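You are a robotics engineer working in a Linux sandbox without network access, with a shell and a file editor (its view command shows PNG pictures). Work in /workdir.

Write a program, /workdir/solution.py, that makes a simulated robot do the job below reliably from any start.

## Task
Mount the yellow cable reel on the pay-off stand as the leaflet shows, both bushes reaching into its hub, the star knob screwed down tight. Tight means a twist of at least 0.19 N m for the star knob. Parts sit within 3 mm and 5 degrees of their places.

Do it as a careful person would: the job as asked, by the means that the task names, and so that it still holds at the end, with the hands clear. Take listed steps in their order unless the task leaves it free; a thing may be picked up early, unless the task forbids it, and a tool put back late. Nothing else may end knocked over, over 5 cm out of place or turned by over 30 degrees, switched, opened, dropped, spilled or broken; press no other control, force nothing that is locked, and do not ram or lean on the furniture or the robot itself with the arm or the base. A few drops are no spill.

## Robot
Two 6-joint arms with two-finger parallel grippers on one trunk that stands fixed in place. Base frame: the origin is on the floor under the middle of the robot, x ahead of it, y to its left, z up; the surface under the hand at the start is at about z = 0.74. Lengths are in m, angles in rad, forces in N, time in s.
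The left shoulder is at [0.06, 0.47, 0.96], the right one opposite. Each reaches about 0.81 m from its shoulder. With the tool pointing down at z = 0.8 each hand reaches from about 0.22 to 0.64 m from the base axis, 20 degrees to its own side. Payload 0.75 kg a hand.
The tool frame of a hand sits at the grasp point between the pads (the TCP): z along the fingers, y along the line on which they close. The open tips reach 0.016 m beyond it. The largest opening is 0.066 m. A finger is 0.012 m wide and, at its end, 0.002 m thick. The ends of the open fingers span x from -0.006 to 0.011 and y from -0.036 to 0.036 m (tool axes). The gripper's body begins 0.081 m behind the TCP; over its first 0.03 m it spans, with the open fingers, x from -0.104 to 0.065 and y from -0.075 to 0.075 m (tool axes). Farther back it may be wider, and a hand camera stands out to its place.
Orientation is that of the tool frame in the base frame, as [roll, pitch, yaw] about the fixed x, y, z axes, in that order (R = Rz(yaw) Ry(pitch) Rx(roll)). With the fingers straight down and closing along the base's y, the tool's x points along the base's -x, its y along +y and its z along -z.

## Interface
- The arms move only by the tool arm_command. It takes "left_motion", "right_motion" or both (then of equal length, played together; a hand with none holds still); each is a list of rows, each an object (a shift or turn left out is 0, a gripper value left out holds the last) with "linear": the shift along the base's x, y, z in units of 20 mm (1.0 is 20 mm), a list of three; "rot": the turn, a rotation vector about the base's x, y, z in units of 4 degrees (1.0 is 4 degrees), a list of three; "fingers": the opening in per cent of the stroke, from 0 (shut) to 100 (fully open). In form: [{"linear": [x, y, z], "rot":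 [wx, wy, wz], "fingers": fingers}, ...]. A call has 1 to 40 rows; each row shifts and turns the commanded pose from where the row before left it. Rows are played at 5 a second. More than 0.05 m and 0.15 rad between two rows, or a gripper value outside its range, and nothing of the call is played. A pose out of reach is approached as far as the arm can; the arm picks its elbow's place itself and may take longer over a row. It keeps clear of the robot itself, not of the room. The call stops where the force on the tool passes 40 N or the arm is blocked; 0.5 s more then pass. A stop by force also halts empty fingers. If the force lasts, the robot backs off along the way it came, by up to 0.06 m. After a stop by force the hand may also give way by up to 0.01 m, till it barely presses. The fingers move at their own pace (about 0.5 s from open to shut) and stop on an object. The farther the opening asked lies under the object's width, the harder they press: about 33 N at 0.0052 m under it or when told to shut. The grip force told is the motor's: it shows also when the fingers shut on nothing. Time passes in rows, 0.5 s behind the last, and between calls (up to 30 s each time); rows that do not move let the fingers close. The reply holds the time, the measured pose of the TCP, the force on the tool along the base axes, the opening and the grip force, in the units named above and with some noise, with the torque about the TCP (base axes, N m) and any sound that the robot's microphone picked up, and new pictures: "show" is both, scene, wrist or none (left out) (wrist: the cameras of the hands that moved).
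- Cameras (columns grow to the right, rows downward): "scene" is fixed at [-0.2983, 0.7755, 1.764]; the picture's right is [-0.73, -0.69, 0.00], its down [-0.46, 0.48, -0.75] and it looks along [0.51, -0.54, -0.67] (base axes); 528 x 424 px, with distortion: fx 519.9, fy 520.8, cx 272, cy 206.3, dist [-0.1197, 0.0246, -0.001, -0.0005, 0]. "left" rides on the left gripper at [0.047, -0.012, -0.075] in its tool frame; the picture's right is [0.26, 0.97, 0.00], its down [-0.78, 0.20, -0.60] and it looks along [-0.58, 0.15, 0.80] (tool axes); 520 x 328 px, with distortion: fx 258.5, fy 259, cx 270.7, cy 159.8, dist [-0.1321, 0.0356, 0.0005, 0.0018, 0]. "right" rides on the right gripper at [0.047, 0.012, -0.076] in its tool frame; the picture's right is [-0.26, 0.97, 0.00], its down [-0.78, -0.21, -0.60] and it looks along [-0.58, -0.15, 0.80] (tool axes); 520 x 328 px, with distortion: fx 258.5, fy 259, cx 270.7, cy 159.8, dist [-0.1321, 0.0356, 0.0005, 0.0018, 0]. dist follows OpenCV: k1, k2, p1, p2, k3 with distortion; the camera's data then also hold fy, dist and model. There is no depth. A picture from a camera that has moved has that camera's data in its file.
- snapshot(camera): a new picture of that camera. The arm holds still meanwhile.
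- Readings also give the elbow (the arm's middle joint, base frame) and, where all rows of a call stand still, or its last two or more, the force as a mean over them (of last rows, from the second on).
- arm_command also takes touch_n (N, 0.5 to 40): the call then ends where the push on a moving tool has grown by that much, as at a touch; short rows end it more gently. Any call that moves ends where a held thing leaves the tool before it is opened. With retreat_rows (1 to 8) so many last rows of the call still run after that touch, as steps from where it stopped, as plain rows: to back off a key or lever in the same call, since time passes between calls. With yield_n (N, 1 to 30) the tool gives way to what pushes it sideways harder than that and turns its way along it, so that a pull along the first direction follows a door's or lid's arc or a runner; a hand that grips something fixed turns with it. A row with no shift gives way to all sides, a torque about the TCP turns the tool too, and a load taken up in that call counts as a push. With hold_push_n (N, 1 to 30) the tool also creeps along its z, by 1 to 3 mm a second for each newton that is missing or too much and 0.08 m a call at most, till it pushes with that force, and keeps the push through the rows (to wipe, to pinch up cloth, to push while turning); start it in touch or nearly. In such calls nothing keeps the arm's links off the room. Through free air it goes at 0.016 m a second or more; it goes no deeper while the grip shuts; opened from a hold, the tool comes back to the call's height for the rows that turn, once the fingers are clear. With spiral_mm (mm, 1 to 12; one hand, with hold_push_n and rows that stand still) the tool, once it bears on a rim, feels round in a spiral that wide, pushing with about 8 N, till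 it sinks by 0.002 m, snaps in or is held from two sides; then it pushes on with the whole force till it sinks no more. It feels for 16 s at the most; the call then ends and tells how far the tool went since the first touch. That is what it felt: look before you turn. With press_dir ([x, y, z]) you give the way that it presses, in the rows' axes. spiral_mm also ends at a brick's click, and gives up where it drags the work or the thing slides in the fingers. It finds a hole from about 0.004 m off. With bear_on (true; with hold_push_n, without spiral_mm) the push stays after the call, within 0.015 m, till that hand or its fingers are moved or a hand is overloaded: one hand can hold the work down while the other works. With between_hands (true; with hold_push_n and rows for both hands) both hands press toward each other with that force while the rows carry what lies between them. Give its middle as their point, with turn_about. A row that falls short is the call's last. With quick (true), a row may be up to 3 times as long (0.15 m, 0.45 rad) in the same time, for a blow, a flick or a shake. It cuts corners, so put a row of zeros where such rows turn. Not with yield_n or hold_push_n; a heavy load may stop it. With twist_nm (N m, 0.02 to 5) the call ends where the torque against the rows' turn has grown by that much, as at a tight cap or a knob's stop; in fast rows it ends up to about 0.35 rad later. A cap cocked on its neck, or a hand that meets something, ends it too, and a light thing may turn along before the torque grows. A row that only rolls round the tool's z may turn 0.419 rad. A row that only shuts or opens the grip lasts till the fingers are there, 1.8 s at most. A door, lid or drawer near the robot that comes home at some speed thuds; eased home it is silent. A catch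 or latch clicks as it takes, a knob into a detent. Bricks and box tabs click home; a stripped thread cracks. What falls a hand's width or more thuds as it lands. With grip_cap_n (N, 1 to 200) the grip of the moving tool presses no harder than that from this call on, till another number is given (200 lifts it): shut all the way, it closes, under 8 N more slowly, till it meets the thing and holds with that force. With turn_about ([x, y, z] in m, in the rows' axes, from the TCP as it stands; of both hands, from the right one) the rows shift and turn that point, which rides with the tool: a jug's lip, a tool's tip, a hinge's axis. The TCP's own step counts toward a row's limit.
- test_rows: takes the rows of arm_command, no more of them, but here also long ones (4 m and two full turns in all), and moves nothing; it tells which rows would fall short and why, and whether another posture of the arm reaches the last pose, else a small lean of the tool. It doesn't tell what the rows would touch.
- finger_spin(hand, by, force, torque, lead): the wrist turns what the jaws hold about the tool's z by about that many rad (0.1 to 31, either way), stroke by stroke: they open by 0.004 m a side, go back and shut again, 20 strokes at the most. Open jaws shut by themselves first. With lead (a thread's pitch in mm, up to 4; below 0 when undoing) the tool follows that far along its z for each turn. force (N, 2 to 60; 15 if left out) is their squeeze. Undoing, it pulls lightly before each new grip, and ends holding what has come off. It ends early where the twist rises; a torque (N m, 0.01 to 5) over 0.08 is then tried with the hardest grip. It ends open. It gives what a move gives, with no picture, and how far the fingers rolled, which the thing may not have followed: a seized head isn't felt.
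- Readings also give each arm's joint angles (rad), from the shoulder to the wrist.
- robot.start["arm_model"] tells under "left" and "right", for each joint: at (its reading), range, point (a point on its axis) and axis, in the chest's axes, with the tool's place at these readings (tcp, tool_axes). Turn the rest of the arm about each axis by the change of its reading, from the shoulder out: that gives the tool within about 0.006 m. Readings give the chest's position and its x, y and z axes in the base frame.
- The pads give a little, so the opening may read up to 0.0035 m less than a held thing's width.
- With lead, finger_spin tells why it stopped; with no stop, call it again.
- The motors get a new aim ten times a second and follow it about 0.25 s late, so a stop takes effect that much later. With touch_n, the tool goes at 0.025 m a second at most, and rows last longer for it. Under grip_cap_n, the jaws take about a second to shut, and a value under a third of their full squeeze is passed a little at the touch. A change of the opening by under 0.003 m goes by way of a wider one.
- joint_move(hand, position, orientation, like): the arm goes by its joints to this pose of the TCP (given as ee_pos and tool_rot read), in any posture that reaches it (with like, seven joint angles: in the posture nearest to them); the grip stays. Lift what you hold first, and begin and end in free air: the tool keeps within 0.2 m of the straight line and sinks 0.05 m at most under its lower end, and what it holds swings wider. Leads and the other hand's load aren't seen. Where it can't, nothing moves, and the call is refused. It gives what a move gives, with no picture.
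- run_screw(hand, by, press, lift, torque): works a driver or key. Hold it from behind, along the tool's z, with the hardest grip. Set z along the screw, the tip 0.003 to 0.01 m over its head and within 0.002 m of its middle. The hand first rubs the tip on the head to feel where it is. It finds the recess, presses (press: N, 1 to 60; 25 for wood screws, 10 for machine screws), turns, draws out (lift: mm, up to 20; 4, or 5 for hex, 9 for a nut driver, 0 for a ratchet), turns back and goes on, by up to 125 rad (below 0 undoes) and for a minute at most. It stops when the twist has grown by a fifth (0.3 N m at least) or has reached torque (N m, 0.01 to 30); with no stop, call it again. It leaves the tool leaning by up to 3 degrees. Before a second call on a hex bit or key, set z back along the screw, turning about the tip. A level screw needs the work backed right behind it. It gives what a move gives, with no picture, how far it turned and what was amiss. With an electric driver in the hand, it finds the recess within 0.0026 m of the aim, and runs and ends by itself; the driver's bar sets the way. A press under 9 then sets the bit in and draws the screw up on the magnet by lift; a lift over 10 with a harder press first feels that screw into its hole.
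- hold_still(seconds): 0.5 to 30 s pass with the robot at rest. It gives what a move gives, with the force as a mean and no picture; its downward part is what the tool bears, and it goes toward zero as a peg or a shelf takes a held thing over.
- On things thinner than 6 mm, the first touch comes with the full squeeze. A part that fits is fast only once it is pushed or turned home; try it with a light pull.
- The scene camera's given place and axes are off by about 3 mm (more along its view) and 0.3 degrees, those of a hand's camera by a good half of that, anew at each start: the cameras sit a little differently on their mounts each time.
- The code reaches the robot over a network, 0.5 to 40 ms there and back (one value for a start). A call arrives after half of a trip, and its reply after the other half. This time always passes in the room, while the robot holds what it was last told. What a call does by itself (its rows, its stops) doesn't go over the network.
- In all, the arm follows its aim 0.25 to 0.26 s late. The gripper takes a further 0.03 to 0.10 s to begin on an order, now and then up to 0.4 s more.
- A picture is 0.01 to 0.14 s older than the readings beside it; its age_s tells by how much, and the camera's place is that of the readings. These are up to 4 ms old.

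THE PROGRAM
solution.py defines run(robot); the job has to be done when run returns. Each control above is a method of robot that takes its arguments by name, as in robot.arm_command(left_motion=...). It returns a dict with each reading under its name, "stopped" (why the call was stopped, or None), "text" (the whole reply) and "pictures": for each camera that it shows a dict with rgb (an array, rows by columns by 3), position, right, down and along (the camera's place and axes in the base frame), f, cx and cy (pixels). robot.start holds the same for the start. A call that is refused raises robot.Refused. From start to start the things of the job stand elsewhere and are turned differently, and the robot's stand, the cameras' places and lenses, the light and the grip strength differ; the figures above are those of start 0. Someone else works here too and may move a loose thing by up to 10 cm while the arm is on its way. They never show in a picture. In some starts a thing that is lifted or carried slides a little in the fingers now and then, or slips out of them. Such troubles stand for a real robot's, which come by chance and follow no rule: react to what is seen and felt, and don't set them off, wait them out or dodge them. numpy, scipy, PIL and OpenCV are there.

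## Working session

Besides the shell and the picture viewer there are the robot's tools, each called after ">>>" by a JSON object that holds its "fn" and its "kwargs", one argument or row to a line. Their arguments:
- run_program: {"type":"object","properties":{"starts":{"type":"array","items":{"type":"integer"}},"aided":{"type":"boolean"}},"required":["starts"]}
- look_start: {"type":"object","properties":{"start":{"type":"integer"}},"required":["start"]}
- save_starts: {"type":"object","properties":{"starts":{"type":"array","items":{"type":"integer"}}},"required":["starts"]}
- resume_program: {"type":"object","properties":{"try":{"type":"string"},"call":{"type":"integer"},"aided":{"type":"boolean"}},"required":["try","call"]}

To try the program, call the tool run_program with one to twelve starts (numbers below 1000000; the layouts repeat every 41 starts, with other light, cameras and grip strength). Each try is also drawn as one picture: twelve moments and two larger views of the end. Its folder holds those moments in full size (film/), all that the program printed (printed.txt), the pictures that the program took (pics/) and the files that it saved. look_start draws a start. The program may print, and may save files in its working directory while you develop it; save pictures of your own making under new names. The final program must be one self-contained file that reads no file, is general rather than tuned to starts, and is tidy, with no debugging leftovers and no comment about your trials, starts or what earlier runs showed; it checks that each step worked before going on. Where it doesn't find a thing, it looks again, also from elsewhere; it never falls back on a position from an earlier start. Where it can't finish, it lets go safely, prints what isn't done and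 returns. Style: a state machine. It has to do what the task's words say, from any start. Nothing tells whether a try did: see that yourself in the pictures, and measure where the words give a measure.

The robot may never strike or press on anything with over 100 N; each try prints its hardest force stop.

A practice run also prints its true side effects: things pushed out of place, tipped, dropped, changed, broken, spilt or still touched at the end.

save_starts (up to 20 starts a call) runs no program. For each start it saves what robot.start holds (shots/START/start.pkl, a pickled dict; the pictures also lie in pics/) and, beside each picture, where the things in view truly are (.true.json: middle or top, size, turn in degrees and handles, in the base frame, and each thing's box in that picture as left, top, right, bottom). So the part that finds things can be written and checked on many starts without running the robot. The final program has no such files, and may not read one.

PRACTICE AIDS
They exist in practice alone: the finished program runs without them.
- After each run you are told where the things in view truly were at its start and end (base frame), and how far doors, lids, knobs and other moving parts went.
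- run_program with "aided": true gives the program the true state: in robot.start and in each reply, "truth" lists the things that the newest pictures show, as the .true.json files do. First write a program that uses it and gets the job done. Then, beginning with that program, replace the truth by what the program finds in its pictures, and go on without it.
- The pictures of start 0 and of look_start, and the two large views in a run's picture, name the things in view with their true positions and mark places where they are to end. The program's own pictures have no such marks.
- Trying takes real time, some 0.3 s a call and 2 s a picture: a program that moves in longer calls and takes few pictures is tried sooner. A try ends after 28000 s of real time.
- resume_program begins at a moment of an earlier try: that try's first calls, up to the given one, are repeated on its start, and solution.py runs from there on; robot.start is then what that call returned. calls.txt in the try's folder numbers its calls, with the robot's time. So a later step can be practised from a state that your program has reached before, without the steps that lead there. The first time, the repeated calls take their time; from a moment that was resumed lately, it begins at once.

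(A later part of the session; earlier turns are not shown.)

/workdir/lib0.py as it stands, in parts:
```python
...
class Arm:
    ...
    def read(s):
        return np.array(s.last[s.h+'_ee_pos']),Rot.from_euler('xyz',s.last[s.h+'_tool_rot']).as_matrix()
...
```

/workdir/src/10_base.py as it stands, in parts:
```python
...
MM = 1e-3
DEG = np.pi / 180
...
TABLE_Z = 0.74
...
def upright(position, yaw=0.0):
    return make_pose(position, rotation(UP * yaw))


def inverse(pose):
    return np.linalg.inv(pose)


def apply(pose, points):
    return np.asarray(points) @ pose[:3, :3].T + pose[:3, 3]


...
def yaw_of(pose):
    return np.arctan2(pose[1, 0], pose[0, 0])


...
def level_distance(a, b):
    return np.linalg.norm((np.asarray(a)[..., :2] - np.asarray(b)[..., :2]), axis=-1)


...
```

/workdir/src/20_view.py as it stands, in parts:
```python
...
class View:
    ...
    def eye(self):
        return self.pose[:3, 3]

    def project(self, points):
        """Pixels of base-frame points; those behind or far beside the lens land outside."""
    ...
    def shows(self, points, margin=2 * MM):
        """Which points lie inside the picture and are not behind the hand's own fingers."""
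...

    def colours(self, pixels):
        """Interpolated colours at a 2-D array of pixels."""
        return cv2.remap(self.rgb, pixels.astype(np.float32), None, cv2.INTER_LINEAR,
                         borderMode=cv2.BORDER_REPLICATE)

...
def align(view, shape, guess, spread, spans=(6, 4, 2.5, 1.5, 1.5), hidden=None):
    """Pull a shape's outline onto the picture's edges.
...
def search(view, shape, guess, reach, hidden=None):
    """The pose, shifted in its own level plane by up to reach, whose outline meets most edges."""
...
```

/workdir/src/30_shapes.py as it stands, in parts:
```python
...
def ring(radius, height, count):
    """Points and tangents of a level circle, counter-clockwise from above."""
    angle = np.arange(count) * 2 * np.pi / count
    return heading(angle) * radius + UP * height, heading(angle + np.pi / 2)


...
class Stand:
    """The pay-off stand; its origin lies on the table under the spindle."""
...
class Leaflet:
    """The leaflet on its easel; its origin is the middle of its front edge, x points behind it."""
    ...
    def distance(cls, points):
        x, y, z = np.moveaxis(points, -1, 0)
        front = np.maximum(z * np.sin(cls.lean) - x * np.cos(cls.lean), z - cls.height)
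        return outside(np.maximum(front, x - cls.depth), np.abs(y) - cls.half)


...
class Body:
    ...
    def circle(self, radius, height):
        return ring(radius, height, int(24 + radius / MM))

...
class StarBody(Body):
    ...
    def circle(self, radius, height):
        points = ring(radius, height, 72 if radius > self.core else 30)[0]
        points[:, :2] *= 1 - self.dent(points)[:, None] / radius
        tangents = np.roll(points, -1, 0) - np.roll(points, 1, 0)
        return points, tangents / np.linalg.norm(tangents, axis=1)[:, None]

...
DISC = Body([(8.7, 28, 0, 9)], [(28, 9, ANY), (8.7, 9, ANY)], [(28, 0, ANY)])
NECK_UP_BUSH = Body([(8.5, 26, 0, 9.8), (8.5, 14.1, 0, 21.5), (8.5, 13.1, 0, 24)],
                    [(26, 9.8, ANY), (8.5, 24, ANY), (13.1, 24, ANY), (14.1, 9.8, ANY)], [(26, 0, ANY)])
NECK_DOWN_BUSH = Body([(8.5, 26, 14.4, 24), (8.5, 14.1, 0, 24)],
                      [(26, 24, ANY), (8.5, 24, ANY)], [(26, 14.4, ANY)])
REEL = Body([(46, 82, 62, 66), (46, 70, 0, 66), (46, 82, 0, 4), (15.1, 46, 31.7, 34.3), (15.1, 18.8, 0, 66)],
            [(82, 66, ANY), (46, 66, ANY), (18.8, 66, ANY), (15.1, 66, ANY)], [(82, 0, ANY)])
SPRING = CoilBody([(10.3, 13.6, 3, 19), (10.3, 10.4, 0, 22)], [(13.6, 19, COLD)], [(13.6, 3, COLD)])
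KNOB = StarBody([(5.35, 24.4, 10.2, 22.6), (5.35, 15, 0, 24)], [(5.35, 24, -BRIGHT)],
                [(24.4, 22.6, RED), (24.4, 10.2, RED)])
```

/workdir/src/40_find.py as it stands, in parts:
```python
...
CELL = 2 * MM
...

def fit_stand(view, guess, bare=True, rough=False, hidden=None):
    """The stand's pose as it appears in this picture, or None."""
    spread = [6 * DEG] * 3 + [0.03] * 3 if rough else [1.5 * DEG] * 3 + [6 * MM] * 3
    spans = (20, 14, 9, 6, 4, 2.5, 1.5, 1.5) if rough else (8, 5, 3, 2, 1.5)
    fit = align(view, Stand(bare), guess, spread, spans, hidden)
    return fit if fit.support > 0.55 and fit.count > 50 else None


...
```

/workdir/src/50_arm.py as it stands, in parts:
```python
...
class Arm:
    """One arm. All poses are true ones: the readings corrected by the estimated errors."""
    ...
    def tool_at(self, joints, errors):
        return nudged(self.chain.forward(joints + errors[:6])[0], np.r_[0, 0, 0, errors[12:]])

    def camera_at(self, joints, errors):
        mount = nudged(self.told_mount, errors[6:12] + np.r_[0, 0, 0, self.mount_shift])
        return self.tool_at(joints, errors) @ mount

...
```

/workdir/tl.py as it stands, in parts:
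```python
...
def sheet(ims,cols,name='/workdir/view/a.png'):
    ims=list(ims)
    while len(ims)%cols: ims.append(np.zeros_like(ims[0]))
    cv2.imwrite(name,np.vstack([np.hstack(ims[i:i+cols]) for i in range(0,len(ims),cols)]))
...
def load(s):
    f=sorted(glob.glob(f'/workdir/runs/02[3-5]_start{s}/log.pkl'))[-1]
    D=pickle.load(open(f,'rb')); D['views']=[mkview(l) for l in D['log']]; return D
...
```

View /workdir/view/a.png

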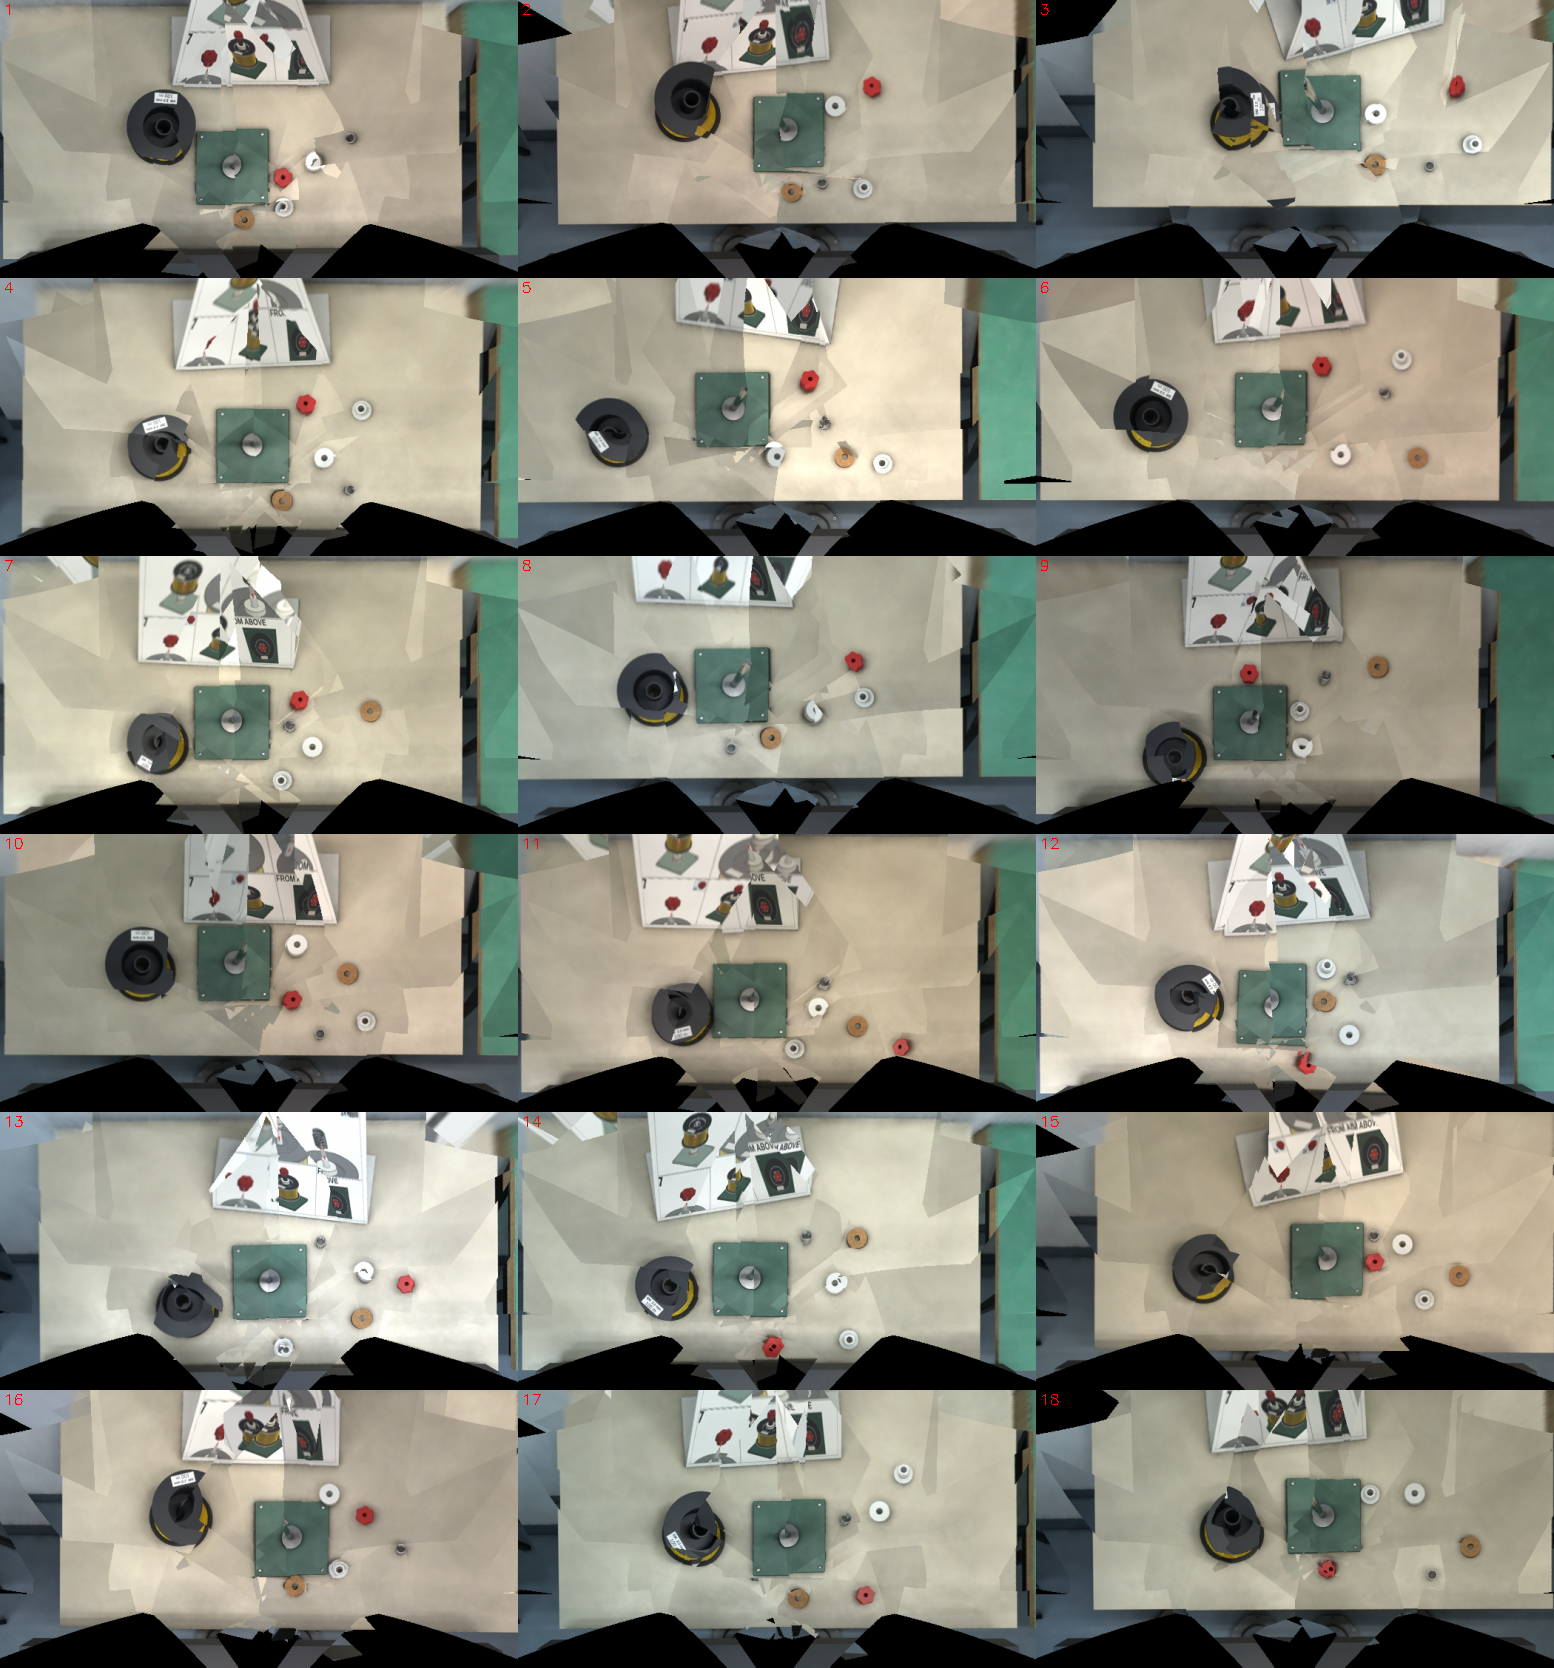

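```bash
cd /workdir; export MALLOC_TRIM_THRESHOLD_=1000000000 MALLOC_MMAP_THRESHOLD_=1000000000; cat >> tl.py <<'EOF'
BODY=dict(disc=DISC,lower=NECK_UP_BUSH,upper=NECK_DOWN_BUSH,reel=REEL,spring=SPRING,knob=KNOB)
def truths(D):
    T={}
    for t in D['truth']:
        n=t['name'].split()[-1]
        if n=='bush': n='lower' if t['tilt']<90 else 'upper'
        T[n]=np.array(t['centre'])
    return T
def see(v,n,g,reach=.02):
    b=BODY[n]; p=search(v,b,g,reach); p=search(v,b,p,.003)
    return align(v,b,p,[.3*DEG]*2+[.1 if b.symmetry else 1e-4]+[.003,.003,.0015],(2,1.5,1.5))
EOF
cat > a.py <<'EOF'
from tl import *
import collections
F=collections.defaultdict(list)
def feat(c): 
    l=np.log(c+8); return np.stack([l[...,0]-l[...,1],l[...,2]-l[...,1],l.mean(-1)],-1)
gx,gy=np.meshgrid(np.arange(.25,.62,.01),np.arange(-.5,.5,.01)); G=np.stack([gx,gy,0*gx+.74],-1).reshape(-1,3)
SAMP=dict(disc=(19,9),lower=(21,9.8),upper=(18,24),reel=(64,66),spring=(8,14),knob=(13,24))
for s in (1,2,3,4,5,6,7,8,9,10,11,12,16,17,18):
    D=load(s); T=truths(D)
    for v,l in zip(D['views'],D['log']):
        if l['tag']=='scene': continue
        P=G[v.shows(G)]
        if len(P)<200: continue
        f=feat(v.colours(v.project(P)[None])[0]); br=f[:,2]>np.percentile(f[:,2],80)-.4; t=np.median(f[br],0)
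        F['tableabs'].append(t[None]); 
        far=np.all([level_distance(P,T[n])>(.17 if n=='reel' else .06) for n in BODY],0)&(level_distance(P,D['stand'][:3,3])>.17)&(P[:,0]<.53)&(P[:,0]>.31)
        F['table'].append(f[far]-t)
        R=apply(D['stand'],ring(.07,.01,20)[0]); R=R[v.shows(R)]
        if len(R): F['plate'].append(feat(v.colours(v.project(R)[None])[0])-t)
        if l['tag']!='survey': continue
        for n in BODY:
            g=upright([*T[n][:2],.74])
            if not v.shows(apply(g,ring(.035,.01,8)[0])).all() or np.linalg.norm(v.eye-g[:3,3])>.45: continue
            p=search(v,BODY[n],g,.01); R=apply(p,ring(SAMP[n][0]*MM,SAMP[n][1]*MM,16)[0])
            F[n].append(np.median(feat(v.colours(v.project(R)[None])[0]),0)[None]-t)
for k,a in F.items():
    a=np.vstack(a); print('%-9s'%k,len(a),*[np.percentile(a[:,i],[0.5,5,50,95,99.5]).round(2) for i in range(3)])
EOF
time python3 a.py
```

```text
tableabs  300 [-0.03 -0.01  0.04  0.09  0.1 ] [-0.16 -0.14 -0.11 -0.08 -0.07] [4.9  5.   5.21 5.38 5.47]
table     56205 [-0.1  -0.02  0.    0.01  0.02] [-0.02 -0.01  0.    0.01  0.18] [-1.1  -0.05  0.01  0.08  0.15]
plate     4031 [-0.35 -0.34 -0.3  -0.19  0.03] [-0.04 -0.02  0.    0.03  0.04] [-0.76 -0.68 -0.57 -0.41 -0.16]
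reel      17 [-0.09 -0.09 -0.06 -0.05 -0.04] [0.13 0.13 0.15 0.17 0.17] [-1.13 -1.12 -0.92 -0.81 -0.79]
knob      11 [0.61 0.63 0.93 1.04 1.06] [0.08 0.08 0.09 0.11 0.11] [-0.74 -0.73 -0.62 -0.44 -0.41]
spring    17 [-0.04 -0.03 -0.02 -0.01 -0.01] [0.03 0.03 0.06 0.08 0.08] [-0.89 -0.87 -0.66 -0.27 -0.25]
lower     14 [-0.06 -0.06 -0.05 -0.05 -0.04] [0.08 0.08 0.08 0.12 0.12] [0.05 0.05 0.14 0.19 0.19]
disc      15 [0.21 0.21 0.22 0.23 0.24] [-0.26 -0.25 -0.25 -0.24 -0.24] [-0.51 -0.45 -0.37 -0.33 -0.33]
upper     13 [-0.06 -0.06 -0.05 -0.04 -0.04] [0.08 0.08 0.09 0.12 0.12] [0.11 0.15 0.25 0.29 0.3 ]
real	0m4.319s
user	0m3.899s
sys	0m0.284s
```

```bash
cd /workdir; python3 - <<'EOF'
import re
s=open('src/40_find.py').read()
i=s.index('CELL = '); j=s.index('def fit_stand')
new='''CELL = 2.5 * MM
MAP_X, MAP_Y = np.arange(0.10, 0.90 - CELL / 2, CELL), np.arange(-0.70, 0.70 - CELL / 2, CELL)


def level_grid(xs, ys, height):
    return np.stack(np.meshgrid(xs, ys, [TABLE_Z + height], indexing="ij"), -1)[:, :, 0]


def ramp(value, zero, one):
    return np.clip((value - zero) / (one - zero), 0, 1)


def materials(view):
    """How much each pixel looks like each material, judged by its tint against the table's."""
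    red, green, blue = cv2.split(np.log(view.rgb + 8))
    tints = cv2.merge([red - green, blue - green, (red + green + blue) / 3])
    probes = level_grid(np.arange(0.2, 0.66, 0.015), np.arange(-0.5, 0.5, 0.015), 0.0)
    columns, rows = view.project(probes[view.shows(probes)]).astype(int).T
    samples = tints[rows, columns]
    if len(samples) < 40:
        return None
    bright = samples[samples[:, 2] > np.percentile(samples[:, 2], 85) - 0.35]
    warm = bright[bright[:, 0] - bright[:, 1] > np.percentile(bright[:, 0] - bright[:, 1], 75) - 0.05]
    red, blue, light = cv2.split(tints - np.median(warm, 0))
    plain = ramp(np.abs(red + 0.04), 0.17, 0.11)
    return {"table": ramp(np.hypot(red, blue), 0.07, 0.04) * ramp(light, -0.6, -0.4),
            "green": ramp(red, -0.14, -0.22) * ramp(light, -0.1, -0.25),
            "cork": ramp(blue, -0.09, -0.17) * ramp(red, 0.06, 0.14) * ramp(red, 0.5, 0.35),
            "red": ramp(red, 0.3, 0.5) * ramp(blue, -0.15, -0.05),
            "white": ramp(blue - red, 0.05, 0.1) * ramp(light, -0.35, -0.15) * plain,
            "steel": ramp(light, -0.1, -0.4) * ramp(blue - red, 0.0, 0.04) * plain,
            "black": ramp(light, -0.45, -0.7) * ramp(blue, 0.03, 0.09) * plain}


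class Map:
    """The materials in some pictures, each laid onto the level plane where it is expected."""
    heights = {"table": 0, "green": 10, "cork": 9, "red": 22, "white": 16, "steel": 12, "black": 64}

    def __init__(self, views):
        shape = (len(MAP_X), len(MAP_Y))
        sums = {name: np.zeros((*shape, 2), np.float32) for name in self.heights}
        coarse = [axis.reshape(-1, 4).mean(1) for axis in (MAP_X, MAP_Y)]
        for view in views:
            found, clear = materials(view), view.clear_pixels()
            for name, share in (found or {}).items():
                points = level_grid(*coarse, self.heights[name] * MM)
                sight = view.eye - points
                sharpness = (0.3 * sight[..., 2] / (sight * sight).sum(-1)) ** 3
                pixels = cv2.resize(view.project(points).astype(np.float32), shape[::-1])
                sharpness = cv2.resize(sharpness.astype(np.float32), shape[::-1])
                laid = cv2.remap(cv2.merge([share * clear, clear]), pixels, None, cv2.INTER_LINEAR)
                sums[name] += laid * sharpness[..., None]
        self.share = {name: both[..., 0] / (both[..., 1] + 0.003) for name, both in sums.items()}
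        self.seen = {name: both[..., 1] / (both[..., 1] + 0.003) for name, both in sums.items()}

    @staticmethod
    def mean(layer, region, reach):
        """For each cell, the layer's mean over the offsets (x, y) at which region holds."""
        ticks = np.arange(-round(reach / CELL), round(reach / CELL) + 1) * CELL
        kernel = region(*np.meshgrid(ticks, ticks, indexing="ij")).astype(np.float32)
        return cv2.filter2D(layer, -1, kernel / kernel.sum(), borderType=cv2.BORDER_CONSTANT)

    def ring_mean(self, layer, inner, outer):
        return self.mean(layer, lambda x, y: (np.hypot(x, y) >= inner) & (np.hypot(x, y) <= outer), outer)

    def box_mean(self, layer, yaw, xs, ys):
        """The mean over a turned box that spans xs and, on either side, ys."""
        def region(x, y):
            along, across = x * np.cos(yaw) + y * np.sin(yaw), np.abs(y * np.cos(yaw) - x * np.sin(yaw))
            return (along >= xs[0]) & (along <= xs[1]) & (across >= ys[0]) & (across <= ys[1])
        return self.mean(layer, region, np.hypot(np.abs(xs).max(), ys[1]))

    @staticmethod
    def peak(score, yaw=0.0):
        i, j = np.unravel_index(score.argmax(), score.shape)
        return score[i, j], upright([MAP_X[i], MAP_Y[j], TABLE_Z], yaw)

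    def stand(self):
        """The rough pose of the green square plate, or None."""
        evidence = 2 * self.share["green"] - self.seen["green"]

        def best_at(yaw):
            inner, outer = Stand.half, Stand.half + 0.03
            fill, whole = (self.box_mean(evidence, yaw, (-half, half), (0, half)) for half in (inner, outer))
            spill = (whole * outer ** 2 - fill * inner ** 2) / (outer ** 2 - inner ** 2)
            return self.peak(np.minimum(fill, -1.5 * spill) + 0.3 * (fill - spill), yaw)

        score, pose = max(map(best_at, np.arange(-45, 45, 7.5) * DEG), key=lambda found: found[0])
        return pose if score > 0.55 else None

    def leaflet(self):
        """The pose of the leaflet, from the table in front of it and beside it, or None."""
        table = 2 * self.share["table"] - self.seen["table"]

        def best_at(yaw):
            front = self.box_mean(table, yaw, (-0.03, 0), (0, Leaflet.half))
            foot = self.box_mean(table, yaw, (0, 0.03), (0, Leaflet.half))
            sides = self.box_mean(table, yaw, (0, 0.03), (Leaflet.half, Leaflet.half + 0.03))
            paper = self.box_mean(self.share["white"], yaw, (0, 0.05), (0, Leaflet.half))
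            return self.peak((front - foot + 0.6 * sides) * ramp(paper, 0.1, 0.3), yaw)

        pose = upright([0, 0, 0])
        for turns in (np.arange(-36, 37, 6), np.arange(-3, 4, 1.5)):
            score, pose = max(map(best_at, yaw_of(pose) + turns * DEG), key=lambda found: found[0])
        return pose if score > 1.4 else None

    def spots(self, body, free, count=3):
        """The likeliest poses of a body among the free cells, each with its score."""
        share = self.share[body.material]
        score = self.ring_mean(share, *body.face) - self.ring_mean(share, 1.3 * body.radius + 3 * MM,
                                                                   1.3 * body.radius + 10 * MM)
        score, spots = score * free, []
        for _ in range(count):
            spots.append(self.peak(score))
            score = score * (level_distance(level_grid(MAP_X, MAP_Y, 0.0), spots[-1][1][:3, 3]) > 1.5 * body.radius)
        return spots


'''
open('src/40_find.py','w').write(s[:i]+new+s[j:])
s=open('src/20_view.py').read()
s=s.replace('''    def colours(self, pixels):''','''    def clear_pixels(self):
        """1 at the pixels that show the room, 0 at those on or near the hand's own fingers."""
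        width, height = self.size
        grid = np.stack(np.meshgrid(np.arange(1.5, width, 4), np.arange(1.5, height, 4)), -1)
        rays = cv2.undistortPoints(((grid - self.centre) / self.focal).reshape(-1, 1, 2), np.eye(3), self.dist)
        points = apply(self.pose, 0.3 * np.dstack([rays, np.ones((len(rays), 1))]))
        clear = self.shows(points, 3 * MM).reshape(grid.shape[:2])
        return cv2.resize(clear.astype(np.float32), (width, height))

    def colours(self, pixels):''')
open('src/20_view.py','w').write(s)
EOF
cat >> tl.py <<'EOF'
for b,m,f in ((DISC,'cork',(11,26)),(NECK_UP_BUSH,'white',(11,23)),(NECK_DOWN_BUSH,'white',(11,23)),(REEL,'black',(0,78)),(SPRING,'steel',(0,12)),(KNOB,'red',(7,20))):
    if not hasattr(b,'material'): b.material,b.face=m,np.array(f)*MM
def final_views(s):
    D=load(s)
    class Rb: start=pickle.load(open(f'/workdir/shots/{s}/start.pkl','rb'))
    A={}
    for h,e,m in zip(('left','right'),D['errors'],D['mount']):
        a=A[h]=Arm(Rb,h); a.errors=e; a.mount_shift=m
    V=[]
    for v,l in zip(D['views'],D['log']):
        if 'joints' in l:
            a=A[l['side']]; v.pose=a.camera_at(l['joints'],a.errors); v.tool=a.tool_at(l['joints'],a.errors); v.tag=l['tag']; V.append(v)
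    D['arms']=A
    return D,V
EOF
cat > a.py <<'EOF'
from tl import *
ims=[]
for s in range(1,19):
    D,V=final_views(s); T=truths(D); t=time.time(); M=Map(V); t1=time.time(); Lf=M.leaflet(); t2=time.time()
    S=D['stand']; G=level_grid(MAP_X,MAP_Y,.005)
    free=(Leaflet.distance(apply(inverse(Lf),G))>.005)&(level_distance(G,S[:3,3])>.05)
    st=[Map([v]).stand() for v in D['views'][:2]]
    print(s,'t %.1f %.1f %.1f'%(t1-t,t2-t1,time.time()-t2),'leaf',Lf[:2,3].round(3),round(yaw_of(Lf)/DEG),[None if g is None else round(1e3*level_distance(g[:3,3],S[:3,3])) for g in st],end=' ')
    im=np.stack([M.share['table']*.5+M.share['white']+M.share['steel'],M.share['table']*.5+M.share['white']+M.share['green']+.6*M.share['cork'],M.share['table']*.5+M.share['white']+M.share['red']+M.share['cork']],-1)
    im=(np.clip(im,0,1)*255).astype(np.uint8)
    px=lambda p:(int(round((p[1]-MAP_Y[0])/CELL)),int(round((p[0]-MAP_X[0])/CELL)))
    cv2.line(im,px(apply(Lf,[0,.21,0])),px(apply(Lf,[0,-.21,0])),(0,255,255),1)
    for n in ('reel','disc','knob','lower','spring'):
        sp=M.spots(BODY[n],free); k=2 if n=='lower' else 1
        print('|',n[:2],*['%.2f'%a for a,_ in sp[:k+1]],end=' ')
        for a,p in sp[:k]:
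            free=free&(level_distance(G,p[:3,3])>BODY[n].radius+.008); cv2.circle(im,px(p[:3,3]),int(BODY[n].radius/CELL)+3,(255,0,255),1)
            if T: print('e%d'%(1e3*min(level_distance(T[m],p[:3,3]) for m in (('lower','upper') if k==2 else (n,)))),end=' ')
    print(); im=cv2.resize(im[::-1,::-1],None,fx=.9,fy=.9,interpolation=cv2.INTER_AREA); cv2.putText(im,str(s),(3,14),0,0.5,(0,0,255),1); ims.append(im)
sheet(ims,3)
EOF
export MALLOC_TRIM_THRESHOLD_=1000000000 MALLOC_MMAP_THRESHOLD_=1000000000; time python3 a.py
```

```text
1 t 1.7 2.1 1.9 leaf [0.628 0.022] -2 [1, 1] | re 0.90 0.39 e6 | di 1.00 0.19 e4 | kn 1.00 0.01 e6 | lo 0.96 0.89 0.61 e9 e4 | sp 0.69 0.68 e404 
2 t 1.4 2.2 1.9 leaf [0.675 0.065] 5 [3, 3] | re 0.90 0.53 e7 | di 0.98 0.07 e1 | kn 0.98 0.00 e5 | lo 0.98 0.94 0.42 e3 e2 | sp 0.75 0.67 e1 
3 t 1.5 1.9 1.7 leaf [ 0.738 -0.2  ] 16 [5, 5] | re 0.90 0.57 e8 | di 1.00 0.08 e5 | kn 0.96 0.01 e5 | lo 0.96 0.93 0.51 e2 e3 | sp 0.75 0.67 e3 
4 t 1.5 2.0 1.4 leaf [0.615 0.015] 2 [2, 2] | re 0.87 0.40 e7 | di 0.98 0.15 e3 | kn 0.99 0.00 e7 | lo 0.99 0.91 0.60 e5 e5 | sp 0.74 0.70 e471 
5 t 1.8 2.6 2.0 leaf [0.708 0.067] -9 [2, 0] | re 0.91 0.59 e2 | di 0.95 0.04 e3 | kn 0.99 0.01 e8 | lo 0.99 0.97 0.43 e0 e0 | sp 0.77 0.71 e2 
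6 t 1.2 1.7 1.6 leaf [0.708 0.02 ] 6 [2, 2] | re 0.91 0.57 e2 | di 0.99 0.06 e0 | kn 0.99 0.02 e1 | lo 0.99 0.90 0.44 e4 e2 | sp 0.68 0.68 e532 
7 t 1.2 1.7 1.5 leaf [0.56  0.117] -3 [0, 3] | re 0.90 0.39 e6 | di 0.99 0.17 e2 | kn 1.00 0.00 e2 | lo 0.99 0.87 0.58 e4 e4 | sp 0.70 0.67 e731 
8 t 1.2 1.7 1.4 leaf [0.725 0.17 ] -3 [2, 2] | re 0.90 0.63 e2 | di 0.99 0.03 e3 | kn 0.97 0.02 e4 | lo 0.97 0.95 0.51 e3 e6 | sp 0.76 0.69 e4 
9 t 1.2 1.7 1.5 leaf [0.62  0.085] 3 [2, 2] | re 0.92 0.35 e9 | di 0.98 0.29 e3 | kn 0.96 0.01 e3 | lo 0.99 0.91 0.56 e1 e3 | sp 0.77 0.74 e715 Traceback (most recent call last):
    m, n = a.shape[-2:]
    ^^^^
ValueError: not enough values to unpack (expected 2, got 0)

During handling of the above exception, another exception occurred:

Traceback (most recent call last):
  File "/workdir/a.py", line 6, in <module>
    free=(Leaflet.distance(apply(inverse(Lf),G))>.005)&(level_distance(G,S[:3,3])>.05)
                                 ~~~~~~~^^^^
  File "<string>", line 38, in inverse
numpy.linalg.LinAlgError: 0-dimensional array given. Array must be at least two-dimensional

real	0m53.833s
user	0m56.489s
sys	0m1.826s
```

View /workdir/view/a.png

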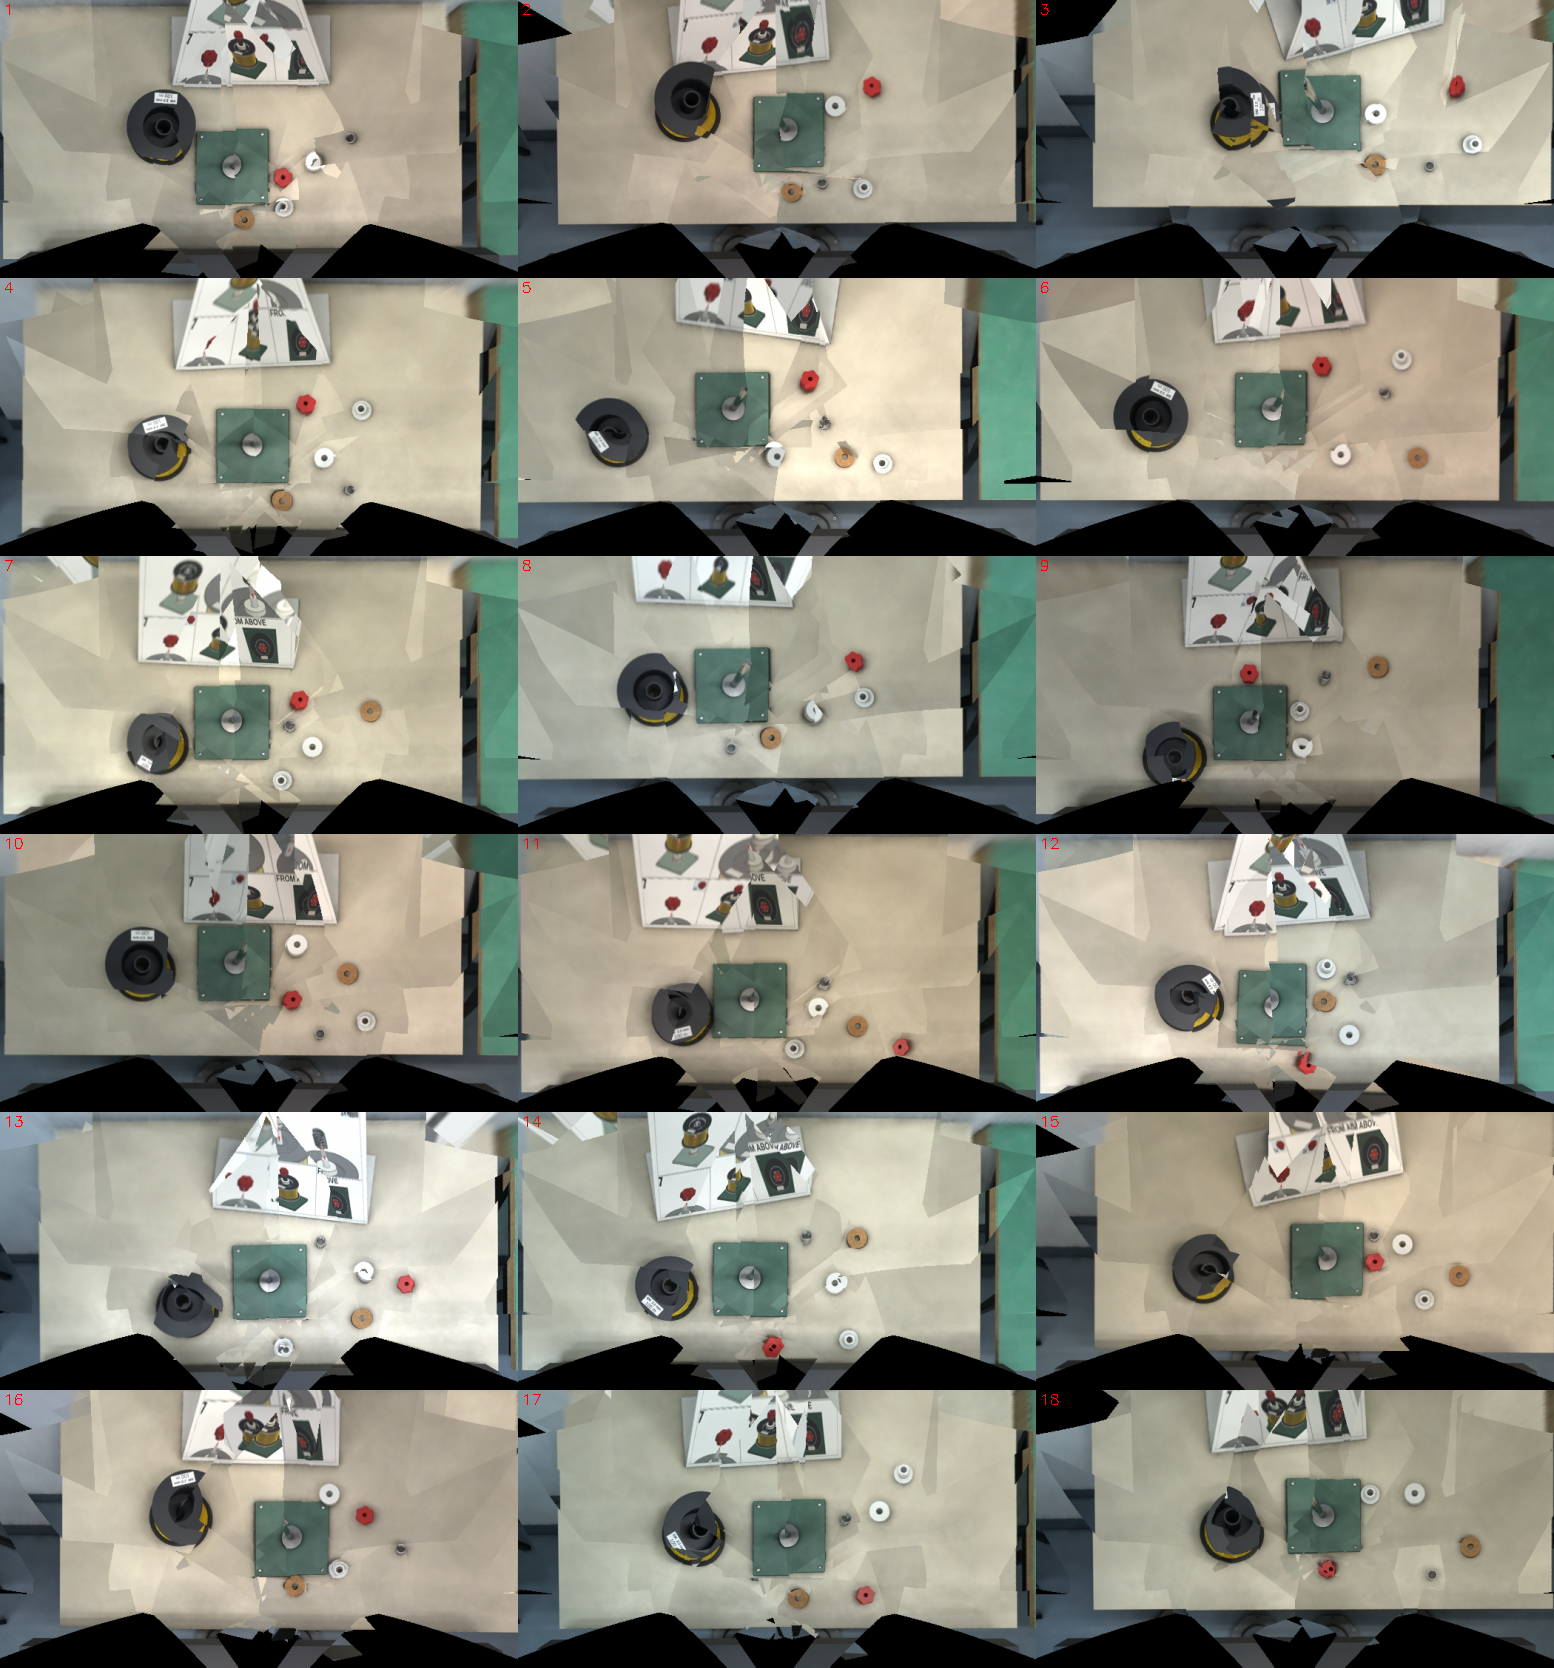

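```bash
cd /workdir; python3 - <<'EOF'
s=open('src/40_find.py').read()
s=s.replace('''        table = 2 * self.share["table"] - self.seen["table"]

        def best_at(yaw):
            front = self.box_mean(table, yaw, (-0.03, 0), (0, Leaflet.half))
            foot = self.box_mean(table, yaw, (0, 0.03), (0, Leaflet.half))
            sides = self.box_mean(table, yaw, (0, 0.03), (Leaflet.half, Leaflet.half + 0.03))
''','''        def best_at(yaw):
            front = self.box_mean(self.ground, yaw, (-0.03, 0), (0, Leaflet.half))
            foot = self.box_mean(self.ground, yaw, (0, 0.03), (0, Leaflet.half))
            sides = self.box_mean(self.ground, yaw, (0, 0.03), (Leaflet.half, Leaflet.half + 0.03))
''').replace("score > 1.4 else None","score > 0.7 else None").replace('''        return pose if score > 0.7''','''        self.dbg = score
        return pose if score > 0.7''')
s=s.replace('''in sums.items()}

    @staticmethod
    def mean''','''in sums.items()}
        self.ground = np.minimum(self.share["table"] + self.share["green"], 1)

    @staticmethod
    def mean''')
s=s.replace('''        score = self.ring_mean(share, *body.face) - self.ring_mean(share, 1.3 * body.radius + 3 * MM,
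                                                                   1.3 * body.radius + 10 * MM)
        score, spots = score * free, []
''','''        around = 1.3 * body.radius + np.array([3, 10]) * MM
        score = self.ring_mean(share, *body.face) - self.ring_mean(share, *around)
        ground = self.ring_mean(self.ground, *around) / (self.ring_mean(self.seen["table"], *around) + 0.01)
        score, spots = score * free * ramp(ground, 0.2, 0.7), []
''')
s=s.replace('''    def spots(self''','''    def table_top(self):
        """The cells within the outline of the table, as far as it was seen."""
        bare = cv2.morphologyEx((self.share["table"] > 0.7).astype(np.uint8), cv2.MORPH_OPEN, np.ones((5, 5)))
        outlines = cv2.findContours(bare, cv2.RETR_EXTERNAL, cv2.CHAIN_APPROX_SIMPLE)[0]
        large = [outline for outline in outlines if cv2.contourArea(outline) * CELL ** 2 > 0.03]
        if large:
            cv2.fillConvexPoly(bare, cv2.convexHull(np.vstack(large)), 2)
        return bare == 2

    def spots(self''')
open('src/40_find.py','w').write(s)
s=open('a.py').read()
s=s.replace("free=(Leaflet","top=M.table_top(); free=top&(Leaflet").replace("round(yaw_of(Lf)/DEG),","round(yaw_of(Lf)/DEG),'%.2f'%M.dbg,").replace("    px=","    im[~top]//=2; px=")
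open('a.py','w').write(s)
EOF
export MALLOC_TRIM_THRESHOLD_=1000000000 MALLOC_MMAP_THRESHOLD_=1000000000; time python3 a.py
```

```text
1 t 1.6 1.6 1.4 leaf [0.628 0.022] -2 1.24 [1, 1] | re 0.90 0.37 e6 | di 1.00 0.02 e4 | kn 1.00 0.00 e6 | lo 0.96 0.89 0.38 e9 e4 | sp 0.66 0.45 e8 
2 t 1.2 2.1 1.8 leaf [0.673 0.065] 5 0.95 [3, 3] | re 0.90 0.25 e7 | di 0.98 0.03 e1 | kn 0.98 0.00 e5 | lo 0.98 0.94 0.35 e3 e2 | sp 0.75 0.49 e1 
3 t 1.2 2.1 2.1 leaf [ 0.735 -0.198] 15 1.22 [5, 5] | re 0.90 0.25 e8 | di 1.00 0.08 e5 | kn 0.96 0.01 e5 | lo 0.96 0.93 0.33 e2 e3 | sp 0.75 0.38 e3 
4 t 1.7 2.1 1.3 leaf [0.613 0.017] 2 1.33 [2, 2] | re 0.87 0.39 e7 | di 0.98 0.03 e3 | kn 0.99 0.00 e7 | lo 0.99 0.91 0.41 e5 e5 | sp 0.67 0.55 e4 
5 t 1.2 1.7 1.5 leaf [0.708 0.067] -9 1.31 [2, 0] | re 0.91 0.24 e2 | di 0.95 0.03 e3 | kn 0.99 0.01 e8 | lo 0.99 0.97 0.42 e0 e0 | sp 0.77 0.32 e2 
6 t 1.1 1.8 1.4 leaf [0.708 0.02 ] 6 1.31 [2, 2] | re 0.91 0.26 e2 | di 0.99 0.02 e0 | kn 0.99 0.00 e1 | lo 0.99 0.90 0.41 e4 e2 | sp 0.68 0.49 e5 
7 t 1.1 1.6 1.3 leaf [0.56  0.117] -3 1.30 [0, 3] | re 0.90 0.35 e6 | di 0.99 0.02 e2 | kn 1.00 0.00 e2 | lo 0.99 0.87 0.32 e4 e4 | sp 0.54 0.54 e5 
8 t 1.2 1.6 1.4 leaf [0.725 0.17 ] -3 1.30 [2, 2] | re 0.90 0.27 e2 | di 0.99 0.02 e3 | kn 0.97 0.00 e4 | lo 0.97 0.95 0.45 e3 e6 | sp 0.76 0.40 e4 
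9 t 1.1 1.7 1.4 leaf [0.62  0.085] 3 1.32 [2, 2] | re 0.92 0.35 e9 | di 0.98 0.03 e3 | kn 0.91 0.07 e4 | lo 0.99 0.91 0.41 e1 e3 | sp 0.74 0.58 e6 
10 t 1.1 1.5 1.4 leaf [ 0.605 -0.008] 2 1.22 [4, 1] | re 0.90 0.26 e4 | di 0.99 0.03 e4 | kn 0.99 0.00 e3 | lo 0.99 0.97 0.36 e7 e3 | sp 0.82 0.51 e4 
11 t 1.1 1.5 1.4 leaf [0.6   0.155] -2 1.35 [6, None] | re 0.89 0.27 e7 | di 0.98 0.04 e4 | kn 1.00 0.00 e7 | lo 0.99 0.91 0.38 e4 e5 | sp 0.60 0.55 e7 
12 t 1.1 1.6 1.4 leaf [0.613 0.007] 5 1.33 [1, 3] | re 0.91 0.35 e4 | di 0.99 0.01 e1 | kn 1.00 0.00 e1 | lo 0.99 0.86 0.39 e5 e1 | sp 0.61 0.54 e5 
13 t 1.1 1.5 1.5 leaf [ 0.575 -0.083] -8 1.27 [4, 2] | re 0.87 0.33 | di 0.99 0.04 | kn 0.99 0.00 | lo 0.78 0.36 0.28 | sp 0.63 0.62 
14 t 1.2 1.7 1.4 leaf [0.595 0.112] 10 1.29 [1, 2] | re 0.90 0.32 | di 0.99 0.05 | kn 1.00 0.00 | lo 0.98 0.94 0.43 | sp 0.62 0.56 
15 t 1.2 1.6 1.5 leaf [ 0.648 -0.088] 12 1.31 [3, 3] | re 0.89 0.32 | di 0.99 0.07 | kn 0.99 0.00 | lo 0.99 0.92 0.44 | sp 0.63 0.57 
16 t 1.1 1.5 1.1 leaf [ 0.66  -0.005] -2 1.29 [3, 3] | re 0.92 0.30 e10 | di 1.00 0.01 e6 | kn 0.99 0.00 e9 | lo 0.94 0.91 0.43 e11 e7 | sp 0.64 0.53 e7 
17 t 1.2 1.6 1.4 leaf [0.658 0.035] 3 1.32 [4, 2] | re 0.88 0.34 e4 | di 0.99 0.05 e6 | kn 1.00 0.00 e4 | lo 0.97 0.83 0.38 e10 e2 | sp 0.65 0.58 e11 
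18 t 1.2 1.6 1.3 leaf [0.703 0.012] 6 1.29 [4, 4] | re 0.90 0.23 e10 | di 0.99 0.01 e9 | kn 1.00 0.00 e8 | lo 0.98 0.87 0.46 e15 e8 | sp 0.62 0.33 e12 
real	1m32.782s
user	1m37.321s
sys	0m2.805s
```

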